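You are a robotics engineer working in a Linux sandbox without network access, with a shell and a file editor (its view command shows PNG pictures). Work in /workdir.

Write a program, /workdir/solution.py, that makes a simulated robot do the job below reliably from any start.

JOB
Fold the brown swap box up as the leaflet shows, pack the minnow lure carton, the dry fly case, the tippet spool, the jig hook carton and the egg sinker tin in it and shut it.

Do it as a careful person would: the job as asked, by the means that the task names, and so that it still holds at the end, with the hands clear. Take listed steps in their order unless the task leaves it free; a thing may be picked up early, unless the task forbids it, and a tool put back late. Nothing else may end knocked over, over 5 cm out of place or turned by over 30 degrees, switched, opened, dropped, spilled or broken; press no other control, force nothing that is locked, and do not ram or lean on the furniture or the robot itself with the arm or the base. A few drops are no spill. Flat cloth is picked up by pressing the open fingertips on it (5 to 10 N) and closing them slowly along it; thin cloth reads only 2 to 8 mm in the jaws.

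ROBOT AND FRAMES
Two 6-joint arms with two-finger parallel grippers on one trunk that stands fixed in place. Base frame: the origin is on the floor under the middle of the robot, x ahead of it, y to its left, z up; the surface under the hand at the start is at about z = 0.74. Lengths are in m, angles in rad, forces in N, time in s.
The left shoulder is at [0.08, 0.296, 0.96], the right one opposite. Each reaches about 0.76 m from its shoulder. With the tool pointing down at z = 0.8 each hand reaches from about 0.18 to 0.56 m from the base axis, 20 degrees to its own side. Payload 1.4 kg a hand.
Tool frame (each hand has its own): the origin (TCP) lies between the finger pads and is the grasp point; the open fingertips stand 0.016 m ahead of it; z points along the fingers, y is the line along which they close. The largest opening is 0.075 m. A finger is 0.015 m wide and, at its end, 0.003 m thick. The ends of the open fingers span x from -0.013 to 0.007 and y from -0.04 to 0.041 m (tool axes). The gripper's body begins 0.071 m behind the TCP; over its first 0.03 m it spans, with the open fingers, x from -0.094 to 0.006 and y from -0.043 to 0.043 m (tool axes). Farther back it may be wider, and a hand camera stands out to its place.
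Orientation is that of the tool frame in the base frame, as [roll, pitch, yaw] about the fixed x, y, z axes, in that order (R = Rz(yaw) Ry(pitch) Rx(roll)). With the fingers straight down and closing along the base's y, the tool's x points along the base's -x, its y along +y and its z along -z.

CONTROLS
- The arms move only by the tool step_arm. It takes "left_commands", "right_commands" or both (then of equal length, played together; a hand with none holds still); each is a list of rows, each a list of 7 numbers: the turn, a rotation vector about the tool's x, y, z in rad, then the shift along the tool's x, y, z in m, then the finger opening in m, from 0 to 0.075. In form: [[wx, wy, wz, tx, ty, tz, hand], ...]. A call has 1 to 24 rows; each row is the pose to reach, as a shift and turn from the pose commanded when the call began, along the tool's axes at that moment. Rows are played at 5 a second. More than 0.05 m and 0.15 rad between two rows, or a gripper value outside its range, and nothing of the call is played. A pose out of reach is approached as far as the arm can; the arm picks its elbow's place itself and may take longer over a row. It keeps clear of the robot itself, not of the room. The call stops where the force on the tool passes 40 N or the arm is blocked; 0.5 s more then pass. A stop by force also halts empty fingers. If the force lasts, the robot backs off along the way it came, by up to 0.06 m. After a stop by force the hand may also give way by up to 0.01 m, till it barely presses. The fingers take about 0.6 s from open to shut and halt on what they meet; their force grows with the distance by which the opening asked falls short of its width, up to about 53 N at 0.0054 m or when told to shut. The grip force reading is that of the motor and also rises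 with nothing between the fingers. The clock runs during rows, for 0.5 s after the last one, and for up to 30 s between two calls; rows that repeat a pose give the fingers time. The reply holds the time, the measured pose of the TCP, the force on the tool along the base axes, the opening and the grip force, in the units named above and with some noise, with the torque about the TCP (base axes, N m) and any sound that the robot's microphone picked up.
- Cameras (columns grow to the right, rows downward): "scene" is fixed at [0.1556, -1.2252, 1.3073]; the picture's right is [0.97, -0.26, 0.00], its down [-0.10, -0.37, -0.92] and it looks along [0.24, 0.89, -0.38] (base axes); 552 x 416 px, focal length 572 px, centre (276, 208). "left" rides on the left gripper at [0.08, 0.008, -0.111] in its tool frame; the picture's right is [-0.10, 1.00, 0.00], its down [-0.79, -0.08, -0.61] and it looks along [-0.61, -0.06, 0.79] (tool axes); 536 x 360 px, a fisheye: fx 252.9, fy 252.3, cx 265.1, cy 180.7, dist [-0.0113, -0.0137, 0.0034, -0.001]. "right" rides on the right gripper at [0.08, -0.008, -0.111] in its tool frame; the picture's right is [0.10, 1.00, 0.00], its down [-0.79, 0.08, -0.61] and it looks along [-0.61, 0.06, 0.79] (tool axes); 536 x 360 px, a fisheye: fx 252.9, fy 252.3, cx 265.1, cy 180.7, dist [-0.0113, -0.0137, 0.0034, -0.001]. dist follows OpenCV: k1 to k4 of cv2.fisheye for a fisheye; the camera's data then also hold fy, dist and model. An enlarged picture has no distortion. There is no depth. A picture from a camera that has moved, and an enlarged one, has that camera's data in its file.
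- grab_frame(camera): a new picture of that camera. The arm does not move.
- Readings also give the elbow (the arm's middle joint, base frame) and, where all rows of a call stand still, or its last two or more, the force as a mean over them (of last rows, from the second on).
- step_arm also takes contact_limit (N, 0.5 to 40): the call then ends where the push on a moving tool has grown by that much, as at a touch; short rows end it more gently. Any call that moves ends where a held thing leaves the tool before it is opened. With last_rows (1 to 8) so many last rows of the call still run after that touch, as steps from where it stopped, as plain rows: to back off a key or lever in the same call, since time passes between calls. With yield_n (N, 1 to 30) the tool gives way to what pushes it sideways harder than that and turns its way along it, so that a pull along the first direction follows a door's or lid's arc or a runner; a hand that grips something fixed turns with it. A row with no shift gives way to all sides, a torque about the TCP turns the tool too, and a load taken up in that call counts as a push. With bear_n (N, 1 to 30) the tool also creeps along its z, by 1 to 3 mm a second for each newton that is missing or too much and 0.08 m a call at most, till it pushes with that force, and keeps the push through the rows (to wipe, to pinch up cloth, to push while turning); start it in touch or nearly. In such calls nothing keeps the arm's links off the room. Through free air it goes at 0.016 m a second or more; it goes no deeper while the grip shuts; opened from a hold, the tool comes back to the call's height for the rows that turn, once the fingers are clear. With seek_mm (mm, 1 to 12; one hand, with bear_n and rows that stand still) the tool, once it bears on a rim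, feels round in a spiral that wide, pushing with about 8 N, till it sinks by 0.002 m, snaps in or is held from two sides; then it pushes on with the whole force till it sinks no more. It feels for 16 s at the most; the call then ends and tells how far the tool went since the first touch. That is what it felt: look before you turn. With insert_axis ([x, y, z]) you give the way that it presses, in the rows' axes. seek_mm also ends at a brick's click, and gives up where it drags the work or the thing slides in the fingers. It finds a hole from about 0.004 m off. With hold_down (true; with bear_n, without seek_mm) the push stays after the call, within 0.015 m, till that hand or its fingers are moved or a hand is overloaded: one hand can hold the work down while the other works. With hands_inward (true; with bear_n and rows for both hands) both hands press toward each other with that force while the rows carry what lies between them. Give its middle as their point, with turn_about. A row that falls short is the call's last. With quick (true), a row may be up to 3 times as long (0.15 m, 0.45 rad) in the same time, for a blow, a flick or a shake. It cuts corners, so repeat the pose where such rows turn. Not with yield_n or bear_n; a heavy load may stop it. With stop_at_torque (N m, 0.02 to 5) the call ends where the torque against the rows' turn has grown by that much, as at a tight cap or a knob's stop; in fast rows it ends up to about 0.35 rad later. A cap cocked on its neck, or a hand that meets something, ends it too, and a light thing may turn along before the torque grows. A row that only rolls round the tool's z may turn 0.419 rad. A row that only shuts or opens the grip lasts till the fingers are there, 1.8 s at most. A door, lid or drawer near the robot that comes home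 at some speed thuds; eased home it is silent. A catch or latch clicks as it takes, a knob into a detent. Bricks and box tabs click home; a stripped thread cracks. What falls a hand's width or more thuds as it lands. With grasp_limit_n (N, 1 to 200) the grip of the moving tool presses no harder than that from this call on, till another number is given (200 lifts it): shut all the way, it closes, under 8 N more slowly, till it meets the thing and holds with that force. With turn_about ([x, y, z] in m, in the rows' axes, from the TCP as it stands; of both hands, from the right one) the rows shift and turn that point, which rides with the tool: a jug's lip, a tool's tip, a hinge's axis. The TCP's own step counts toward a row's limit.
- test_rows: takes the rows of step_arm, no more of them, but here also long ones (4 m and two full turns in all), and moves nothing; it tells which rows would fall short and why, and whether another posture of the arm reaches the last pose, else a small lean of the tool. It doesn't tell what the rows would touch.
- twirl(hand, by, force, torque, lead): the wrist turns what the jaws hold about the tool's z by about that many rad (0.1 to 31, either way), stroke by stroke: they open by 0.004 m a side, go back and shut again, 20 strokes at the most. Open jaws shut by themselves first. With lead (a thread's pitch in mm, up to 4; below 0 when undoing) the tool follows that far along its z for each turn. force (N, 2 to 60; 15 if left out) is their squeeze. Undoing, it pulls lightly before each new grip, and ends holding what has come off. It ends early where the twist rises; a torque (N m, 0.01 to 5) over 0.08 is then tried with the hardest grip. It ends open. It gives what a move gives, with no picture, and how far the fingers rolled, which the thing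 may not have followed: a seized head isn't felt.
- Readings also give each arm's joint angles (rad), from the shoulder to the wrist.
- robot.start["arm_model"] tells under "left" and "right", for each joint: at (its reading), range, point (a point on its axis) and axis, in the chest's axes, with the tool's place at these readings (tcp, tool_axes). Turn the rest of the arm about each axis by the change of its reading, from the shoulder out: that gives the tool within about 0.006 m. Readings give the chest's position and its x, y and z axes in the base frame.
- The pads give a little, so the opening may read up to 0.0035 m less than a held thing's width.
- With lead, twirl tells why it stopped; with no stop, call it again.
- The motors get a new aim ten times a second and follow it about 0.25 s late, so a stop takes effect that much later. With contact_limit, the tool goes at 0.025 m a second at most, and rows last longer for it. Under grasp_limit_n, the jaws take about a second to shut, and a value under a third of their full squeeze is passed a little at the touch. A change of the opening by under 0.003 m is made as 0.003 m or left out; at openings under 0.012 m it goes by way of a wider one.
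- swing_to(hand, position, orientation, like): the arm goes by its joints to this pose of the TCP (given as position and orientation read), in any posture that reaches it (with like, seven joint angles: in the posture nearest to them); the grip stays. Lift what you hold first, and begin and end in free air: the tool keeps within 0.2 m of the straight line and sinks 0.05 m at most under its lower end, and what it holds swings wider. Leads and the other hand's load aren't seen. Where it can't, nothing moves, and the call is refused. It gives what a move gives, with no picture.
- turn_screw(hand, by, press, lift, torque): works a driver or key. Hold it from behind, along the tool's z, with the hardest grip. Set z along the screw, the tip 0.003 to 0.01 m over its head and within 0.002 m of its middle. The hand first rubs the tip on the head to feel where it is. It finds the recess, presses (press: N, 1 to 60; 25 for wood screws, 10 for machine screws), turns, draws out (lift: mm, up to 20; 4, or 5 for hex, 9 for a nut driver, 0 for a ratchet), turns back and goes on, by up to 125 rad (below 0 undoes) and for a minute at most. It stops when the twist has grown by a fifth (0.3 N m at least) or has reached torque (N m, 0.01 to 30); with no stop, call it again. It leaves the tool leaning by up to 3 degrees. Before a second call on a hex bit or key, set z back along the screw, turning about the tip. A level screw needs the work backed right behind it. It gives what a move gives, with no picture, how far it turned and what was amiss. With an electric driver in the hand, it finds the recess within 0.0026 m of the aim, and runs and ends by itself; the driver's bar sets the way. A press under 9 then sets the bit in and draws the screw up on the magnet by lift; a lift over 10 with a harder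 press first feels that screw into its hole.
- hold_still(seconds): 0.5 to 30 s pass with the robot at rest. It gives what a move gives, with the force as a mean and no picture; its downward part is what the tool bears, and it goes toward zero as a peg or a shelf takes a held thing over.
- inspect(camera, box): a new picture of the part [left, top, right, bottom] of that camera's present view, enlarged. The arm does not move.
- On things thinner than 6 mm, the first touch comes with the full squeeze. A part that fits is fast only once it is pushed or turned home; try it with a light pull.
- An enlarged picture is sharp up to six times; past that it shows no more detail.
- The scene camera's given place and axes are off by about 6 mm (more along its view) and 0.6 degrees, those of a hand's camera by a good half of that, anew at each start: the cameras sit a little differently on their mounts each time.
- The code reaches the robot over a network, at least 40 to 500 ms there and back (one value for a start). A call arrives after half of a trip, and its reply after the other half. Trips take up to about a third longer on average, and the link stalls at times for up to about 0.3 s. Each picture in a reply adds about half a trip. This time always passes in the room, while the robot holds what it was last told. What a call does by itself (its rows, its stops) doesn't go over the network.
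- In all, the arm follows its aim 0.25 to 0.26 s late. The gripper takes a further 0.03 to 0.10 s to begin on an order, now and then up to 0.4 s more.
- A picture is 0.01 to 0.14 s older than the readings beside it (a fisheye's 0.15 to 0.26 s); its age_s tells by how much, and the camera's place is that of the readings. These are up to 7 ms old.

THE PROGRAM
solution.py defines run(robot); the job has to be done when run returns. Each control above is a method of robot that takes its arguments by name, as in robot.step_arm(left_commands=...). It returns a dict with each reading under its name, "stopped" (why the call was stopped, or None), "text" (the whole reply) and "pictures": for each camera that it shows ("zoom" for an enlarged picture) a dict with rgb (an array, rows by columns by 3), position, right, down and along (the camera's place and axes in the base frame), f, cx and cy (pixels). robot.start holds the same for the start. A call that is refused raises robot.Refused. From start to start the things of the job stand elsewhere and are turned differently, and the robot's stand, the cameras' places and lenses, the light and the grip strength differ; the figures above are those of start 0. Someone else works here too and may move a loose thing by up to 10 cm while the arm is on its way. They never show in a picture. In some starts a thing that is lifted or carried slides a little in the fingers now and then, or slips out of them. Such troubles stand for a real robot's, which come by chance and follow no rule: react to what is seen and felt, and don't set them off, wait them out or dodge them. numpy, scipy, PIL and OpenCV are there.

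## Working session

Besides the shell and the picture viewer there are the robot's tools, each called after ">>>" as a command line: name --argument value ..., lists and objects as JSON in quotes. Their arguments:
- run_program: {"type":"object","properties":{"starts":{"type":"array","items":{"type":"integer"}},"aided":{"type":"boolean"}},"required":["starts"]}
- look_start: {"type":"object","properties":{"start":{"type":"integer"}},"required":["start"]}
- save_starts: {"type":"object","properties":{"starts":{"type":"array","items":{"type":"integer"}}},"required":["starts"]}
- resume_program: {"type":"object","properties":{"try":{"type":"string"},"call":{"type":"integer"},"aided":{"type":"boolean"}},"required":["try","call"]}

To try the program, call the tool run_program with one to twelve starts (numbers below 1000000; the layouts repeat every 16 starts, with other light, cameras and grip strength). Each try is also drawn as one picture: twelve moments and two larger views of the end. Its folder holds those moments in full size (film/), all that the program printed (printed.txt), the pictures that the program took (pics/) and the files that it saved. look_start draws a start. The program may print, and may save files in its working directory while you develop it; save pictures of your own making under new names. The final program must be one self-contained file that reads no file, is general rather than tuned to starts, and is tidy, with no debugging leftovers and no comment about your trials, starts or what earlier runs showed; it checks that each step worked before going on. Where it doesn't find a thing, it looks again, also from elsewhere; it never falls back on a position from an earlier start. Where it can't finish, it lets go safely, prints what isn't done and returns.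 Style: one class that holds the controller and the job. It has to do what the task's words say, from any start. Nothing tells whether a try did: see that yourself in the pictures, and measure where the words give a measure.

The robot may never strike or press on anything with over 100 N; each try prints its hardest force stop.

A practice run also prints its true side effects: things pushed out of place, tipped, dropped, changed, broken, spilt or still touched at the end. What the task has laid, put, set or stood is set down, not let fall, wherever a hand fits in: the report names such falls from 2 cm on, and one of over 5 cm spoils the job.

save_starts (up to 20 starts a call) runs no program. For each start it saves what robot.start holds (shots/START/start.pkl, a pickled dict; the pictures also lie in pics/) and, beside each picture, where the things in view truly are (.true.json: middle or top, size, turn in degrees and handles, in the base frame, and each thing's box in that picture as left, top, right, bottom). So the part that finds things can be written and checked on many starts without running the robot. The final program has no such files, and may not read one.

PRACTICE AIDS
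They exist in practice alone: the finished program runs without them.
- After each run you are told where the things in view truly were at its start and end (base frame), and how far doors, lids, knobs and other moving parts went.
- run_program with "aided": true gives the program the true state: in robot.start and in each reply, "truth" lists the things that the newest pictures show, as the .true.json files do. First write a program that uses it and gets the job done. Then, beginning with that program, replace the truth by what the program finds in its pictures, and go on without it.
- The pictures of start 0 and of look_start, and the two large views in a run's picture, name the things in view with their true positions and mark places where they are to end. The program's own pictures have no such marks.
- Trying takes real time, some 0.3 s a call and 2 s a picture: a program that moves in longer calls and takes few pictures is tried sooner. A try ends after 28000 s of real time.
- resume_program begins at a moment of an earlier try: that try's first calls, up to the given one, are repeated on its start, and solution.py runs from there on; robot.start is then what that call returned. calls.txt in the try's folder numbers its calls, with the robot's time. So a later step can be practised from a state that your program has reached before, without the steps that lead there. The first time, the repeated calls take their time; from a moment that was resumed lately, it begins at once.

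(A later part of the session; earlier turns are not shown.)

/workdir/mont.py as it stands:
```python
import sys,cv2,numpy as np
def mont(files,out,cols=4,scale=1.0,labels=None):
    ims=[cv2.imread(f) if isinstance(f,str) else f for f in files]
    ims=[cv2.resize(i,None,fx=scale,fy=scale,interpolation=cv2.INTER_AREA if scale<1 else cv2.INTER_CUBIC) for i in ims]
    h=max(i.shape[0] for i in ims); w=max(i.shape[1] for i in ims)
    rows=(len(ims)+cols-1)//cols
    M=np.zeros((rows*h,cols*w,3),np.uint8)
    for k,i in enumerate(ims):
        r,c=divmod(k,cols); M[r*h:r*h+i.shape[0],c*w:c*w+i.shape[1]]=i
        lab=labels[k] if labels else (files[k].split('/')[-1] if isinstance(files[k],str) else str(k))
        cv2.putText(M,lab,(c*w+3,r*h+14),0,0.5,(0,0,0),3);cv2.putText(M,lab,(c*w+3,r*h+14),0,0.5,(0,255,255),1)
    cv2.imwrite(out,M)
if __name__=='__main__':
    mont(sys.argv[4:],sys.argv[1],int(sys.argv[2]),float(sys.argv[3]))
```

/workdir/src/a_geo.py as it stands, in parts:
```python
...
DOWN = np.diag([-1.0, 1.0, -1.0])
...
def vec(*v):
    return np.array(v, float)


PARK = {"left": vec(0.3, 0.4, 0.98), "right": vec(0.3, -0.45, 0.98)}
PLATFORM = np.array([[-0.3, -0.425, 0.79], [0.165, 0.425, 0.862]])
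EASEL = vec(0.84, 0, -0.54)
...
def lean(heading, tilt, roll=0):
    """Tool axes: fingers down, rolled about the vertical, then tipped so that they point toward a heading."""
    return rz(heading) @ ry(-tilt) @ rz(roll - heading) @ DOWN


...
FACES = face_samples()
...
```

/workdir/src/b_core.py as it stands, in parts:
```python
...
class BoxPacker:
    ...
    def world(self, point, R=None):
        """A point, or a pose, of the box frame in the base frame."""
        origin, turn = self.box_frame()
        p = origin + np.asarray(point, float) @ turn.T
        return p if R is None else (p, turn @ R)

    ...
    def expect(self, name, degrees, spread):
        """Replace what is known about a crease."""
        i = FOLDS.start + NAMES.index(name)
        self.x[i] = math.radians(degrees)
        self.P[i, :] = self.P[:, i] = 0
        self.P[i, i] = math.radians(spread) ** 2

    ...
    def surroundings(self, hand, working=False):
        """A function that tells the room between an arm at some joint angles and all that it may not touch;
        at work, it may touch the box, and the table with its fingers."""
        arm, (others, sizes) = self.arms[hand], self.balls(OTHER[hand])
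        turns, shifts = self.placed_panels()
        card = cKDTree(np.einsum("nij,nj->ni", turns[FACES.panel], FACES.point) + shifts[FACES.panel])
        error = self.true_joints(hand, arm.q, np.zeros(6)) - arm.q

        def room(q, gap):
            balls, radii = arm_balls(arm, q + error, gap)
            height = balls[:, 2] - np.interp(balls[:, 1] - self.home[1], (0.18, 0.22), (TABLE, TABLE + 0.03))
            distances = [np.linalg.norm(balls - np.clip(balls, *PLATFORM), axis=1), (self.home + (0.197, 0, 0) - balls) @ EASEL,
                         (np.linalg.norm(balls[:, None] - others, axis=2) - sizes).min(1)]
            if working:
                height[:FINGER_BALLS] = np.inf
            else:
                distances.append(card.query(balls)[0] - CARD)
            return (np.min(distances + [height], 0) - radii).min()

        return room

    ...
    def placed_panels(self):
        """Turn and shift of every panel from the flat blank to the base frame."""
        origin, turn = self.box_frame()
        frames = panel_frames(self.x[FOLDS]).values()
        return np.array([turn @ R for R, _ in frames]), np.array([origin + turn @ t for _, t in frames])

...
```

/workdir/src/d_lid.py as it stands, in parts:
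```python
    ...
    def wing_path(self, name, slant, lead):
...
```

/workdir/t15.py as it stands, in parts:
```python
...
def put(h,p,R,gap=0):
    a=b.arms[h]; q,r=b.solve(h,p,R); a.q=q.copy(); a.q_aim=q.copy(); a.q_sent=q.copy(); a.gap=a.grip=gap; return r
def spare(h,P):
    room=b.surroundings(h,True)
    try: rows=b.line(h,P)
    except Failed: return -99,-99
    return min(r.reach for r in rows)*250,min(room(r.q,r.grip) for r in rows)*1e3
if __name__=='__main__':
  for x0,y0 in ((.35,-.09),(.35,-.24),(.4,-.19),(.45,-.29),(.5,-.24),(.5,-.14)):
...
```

```bash
cd /workdir && cat > t16.py <<'E'
exec(open('/workdir/t15.py').read().split("if __name__")[0])
def card_room():
    T,S=b.placed_panels(); P=np.einsum("nij,nj->ni",T[FACES.panel],FACES.point)+S[FACES.panel]
    g=np.maximum(b.home[1]+.19-P[:,1],P[:,2]-.775)
    return min(np.linalg.norm(P-np.clip(P,*PLATFORM),axis=1).min(),((b.home+(.19,0,0)-P)@EASEL).min(),g.min())*1e3
for k,a in dict(front=90,top=81,inner=98,fearF=90,fearN=90,bearF=88,bearN=88,sideF=89.5,sideN=89.5).items(): b.expect(k,a,1)
al=float(sys.argv[1]); tl=float(sys.argv[2])
for x0,y0 in ((.35,-.09),(.35,-.24),(.45,-.29),(.5,-.24)):
    b.home=vec(x0,y0,.74)
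    for back,lid in ((45,13),(38,10),(48,25)):
      b.expect('back',back,1); b.expect('lid',lid,1); res={'F':[],'N':[]}
      for yaw in (-85,-70,-60,-50,-40):
       for x in np.unique(np.clip((.38,.41,.44,.47),x0-.1,x0+.055)):
        for y in (y0-.03,y0+.01,y0+.05):
         b.x[[0,1,5]]=x,y,np.radians(yaw); put('right',PARK['right'],DOWN)
         r=put('left',*b.world((al,.078,.016),lean(0,tl)),.008)*250; rl=b.surroundings('left',True)(b.arms['left'].q,.008)*1e3; cr=card_room()
         if min(r,rl,cr)<-5: continue
         for w in 'FN':
            c=max((min(s[0]-4,s[1]),sl,*s) for sl in (20,10,0) for s in [spare('right',b.wing_path('wing'+w,sl,0))])
            res[w].append((min(c[0],r-4,rl,cr+8),'%.3f %+.2f %d L%.0f/%.0f c%.0f s%d:%.0f/%.0f'%(x,y-y0,yaw,r,rl,cr,*c[1:])))
      for w in 'FN': print(x0,y0,back,w,' | '.join('[%.0f] %s'%t for t in sorted(res[w])[::-1][:3]))
E
time python3 t16.py -.05 25
```

```text
0.35 -0.09 45 F [31] 0.405 -0.03 -85 L109/57 c39 s0:38/31 | [29] 0.405 -0.03 -70 L233/72 c21 s20:87/69 | [29] 0.405 +0.01 -70 L254/49 c21 s20:90/69
0.35 -0.09 45 N [15] 0.405 -0.03 -85 L109/57 c39 s10:47/15 | [15] 0.405 +0.01 -85 L188/55 c39 s10:25/15 | [6] 0.405 -0.03 -40 L298/76 c6 s0:38/6
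0.35 -0.09 38 F [14] 0.405 -0.03 -70 L233/72 c6 s20:62/32 | [14] 0.405 +0.05 -70 L266/46 c6 s20:36/32 | [14] 0.405 +0.01 -70 L254/49 c6 s20:65/32
0.35 -0.09 38 N [-10] 0.405 -0.03 -85 L109/57 c24 s10:14/-10 | [-10] 0.405 +0.01 -85 L188/55 c24 s10:-3/-10 | [-13] 0.405 -0.03 -70 L233/72 c6 s10:37/-13
0.35 -0.09 48 F [52] 0.380 -0.03 -85 L181/76 c60 s0:65/52 | [52] 0.380 +0.01 -85 L224/55 c59 s10:59/52 | [47] 0.380 -0.03 -70 L257/76 c39 s0:90/90
0.35 -0.09 48 N [29] 0.405 -0.03 -70 L233/72 c21 s0:99/37 | [29] 0.405 +0.01 -70 L254/49 c21 s0:96/35 | [24] 0.405 +0.05 -70 L266/46 c16 s0:89/25
0.35 -0.24 45 F [24] 0.405 +0.05 -70 L73/46 c16 s10:77/66 | [21] 0.405 +0.01 -60 L38/50 c13 s10:52/89 | [18] 0.405 +0.05 -60 L145/46 c10 s10:79/89
0.35 -0.24 45 N [3] 0.405 +0.05 -70 L73/46 c16 s0:65/3 | [2] 0.405 +0.05 -50 L203/46 c8 s0:31/2 | [2] 0.405 +0.01 -60 L38/50 c13 s0:29/2
0.35 -0.24 38 F [14] 0.405 +0.05 -70 L73/46 c6 s20:31/34 | [10] 0.405 +0.05 -60 L145/46 c2 s10:38/51 | [8] 0.380 +0.05 -70 L138/46 c0 s20:25/14
0.35 -0.24 38 N [-13] 0.405 +0.05 -70 L73/46 c6 s10:22/-13 | [-13] 0.405 +0.05 -60 L145/46 c2 s10:37/-13 | [-13] 0.405 +0.01 -60 L38/50 c2 s10:13/-13
0.35 -0.24 48 F [37] 0.380 +0.01 -60 L100/50 c29 s0:56/115 | [27] 0.380 +0.01 -70 L31/49 c39 s0:84/90 | [24] 0.405 +0.05 -70 L73/46 c16 s0:95/113
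0.35 -0.24 48 N [24] 0.405 +0.05 -70 L73/46 c16 s0:94/37 | [22] 0.380 +0.01 -70 L31/49 c39 s0:72/22 | [22] 0.380 +0.05 -70 L138/46 c16 s0:85/22
0.45 -0.29 45 F [12] 0.380 +0.05 -60 L71/46 c4 s10:24/77 | [-2] 0.380 +0.05 -70 L2/46 c10 s10:65/51 | [-7] 0.410 +0.05 -60 L-3/46 c10 s10:42/92
0.45 -0.29 45 N [-4] 0.380 +0.05 -70 L2/46 c10 s0:49/-4 | [-4] 0.380 +0.05 -60 L71/46 c4 s10:4/-4 | [-7] 0.410 +0.05 -60 L-3/46 c10 s0:25/3
0.45 -0.29 38 F [-2] 0.380 +0.05 -70 L2/46 c0 s10:27/25 | [-4] 0.380 +0.05 -60 L71/46 c0 s20:0/44 | [-7] 0.410 +0.05 -60 L-3/46 c6 s20:5/56
0.45 -0.29 38 N [-13] 0.410 +0.05 -60 L-3/46 c6 s10:1/-13 | [-13] 0.380 +0.05 -70 L2/46 c0 s10:28/-13 | [-13] 0.380 +0.05 -60 L71/46 c0 s10:1/-13
0.45 -0.29 48 F [18] 0.380 +0.05 -60 L71/46 c10 s0:44/115 | [6] 0.380 +0.05 -50 L125/46 c9 s10:10/116 | [-1] 0.410 +0.05 -50 L56/46 c9 s10:3/117
0.45 -0.29 48 N [20] 0.440 +0.05 -40 L28/46 c12 s20:29/43 | [18] 0.380 +0.05 -60 L71/46 c10 s0:46/19 | [17] 0.410 +0.05 -50 L56/46 c9 s0:42/36
0.5 -0.24 45 F [29] 0.400 +0.01 -60 L51/50 c21 s10:50/87 | [24] 0.410 +0.05 -70 L59/46 c16 s10:79/70 | [24] 0.400 +0.05 -70 L86/46 c16 s10:74/62
0.5 -0.24 45 N [18] 0.440 +0.05 -60 L52/46 c10 s0:58/20 | [17] 0.470 +0.05 -50 L34/46 c9 s0:46/38 | [17] 0.440 +0.05 -50 L116/46 c9 s0:38/21
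0.5 -0.24 38 F [18] 0.440 +0.05 -60 L52/46 c10 s10:55/58 | [18] 0.410 +0.05 -70 L59/46 c10 s20:33/37 | [17] 0.470 +0.05 -50 L34/46 c9 s10:24/107
0.5 -0.24 38 N [-6] 0.440 +0.05 -60 L52/46 c10 s0:5/-6 | [-13] 0.410 +0.05 -70 L59/46 c10 s10:23/-13 | [-13] 0.410 +0.05 -60 L132/46 c6 s10:39/-13
0.5 -0.24 48 F [47] 0.400 +0.01 -60 L51/50 c48 s0:62/122 | [24] 0.410 +0.05 -70 L59/46 c16 s0:97/115 | [24] 0.400 +0.05 -70 L86/46 c16 s0:94/108
0.5 -0.24 48 N [36] 0.410 +0.01 -50 L85/56 c49 s0:47/36 | [30] 0.400 +0.01 -60 L51/50 c48 s0:64/30 | [30] 0.400 +0.01 -50 L109/56 c44 s0:41/30
real	0m17.528s
user	0m17.262s
sys	0m0.091s
```

```bash
cd /workdir && ls runs/046_start15/*.jpg | xargs -n1 basename | tr '\n' ' '; grep -n "back\|lid" runs/046_start15/log.txt | head -30 | cut -c1-260
```

```text
s_0530_arc.jpg s_0532_lowered.jpg s_0534_half.jpg s_0537_up.jpg s_0539_raised.jpg s_0540_scene.jpg s_0544_scene.jpg s_0547_above.jpg s_0555_gripped.jpg s_0559_twisted.jpg s_0561_F.jpg s_0562_scene.jpg s_0564_above.jpg s_0572_gripped.jpg s_0576_twisted.jpg s_0578_N.jpg s_0579_scene.jpg 2:    arc front 90 inner 98 fearF 90 sideF 90 lid 10 flap 1 fearN 90 sideN 90 top 82 ([0.426, -0.091, 0.77], 176.0, 2)
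4:    lowered front 90 inner 98 fearF 90 sideF 90 lid 13 flap 2 fearN 90 sideN 90 top 83 ([0.429, -0.104, 0.742], 176.0, 1)
6:    half front 90 inner 98 sideF 90 lid 13 flap 1 fearN 90 sideN 90 top 83 ([0.428, -0.104, 0.742], 176.0, 1)
10:    up front 90 inner 98 sideF 90 lid 28 flap -22 fearN 90 sideN 90 top 83 ([0.429, -0.103, 0.742], 176.0, 0)
11:    raised front 90 inner 98 sideF 90 lid 13 flap -10 bearN 86 fearN 90 sideN 90 top 83 ([0.429, -0.103, 0.741], 176.0, 0)
12:   lid truth 41.91447868794248 13.0
13:  fit 0540_scene 0.83 282 shift [-1.6 -1.8  0. ] top 80/83 back 45/? flap 0/-10
14:MARK lid 541 1018.1
15:  fit 0544_scene 0.99 172 shift [2.5 1.4 0. ] top 80/83 lid 11/?
21:    gripped front 90 inner 98 sideF 90 lid 12 flap -10 fearN 90 sideN 90 top 83 ([0.413, -0.092, 0.742], 138.0, 0)
23:    twisted front 90 inner 98 wingF 149 sideF 90 lid 12 flap -10 fearN 90 sideN 90 top 83 ([0.413, -0.092, 0.742], 138.0, 0)
24:    F front 90 inner 98 wingF 89 sideF 90 lid 13 flap -10 fearN 90 sideN 90 top 83 ([0.413, -0.092, 0.742], 138.0, 0)
30:    gripped front 90 inner 98 sideF 90 lid 12 flap -10 fearN 90 wingN 1 sideN 90 top 83 ([0.413, -0.092, 0.742], 138.0, 0)
32:    twisted front 90 inner 98 sideF 90 lid 13 flap -10 fearN 90 wingN 149 sideN 90 top 83 ([0.413, -0.093, 0.742], 138.0, 0)
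```

```bash
cd /workdir/runs/046_start15 && python3 ../../mont.py ../../v/a.png 3 0.85 s_0537_up.jpg s_0539_raised.jpg s_0555_gripped.jpg s_0559_twisted.jpg s_0572_gripped.jpg s_0576_twisted.jpg
```

```text
(no output)
```

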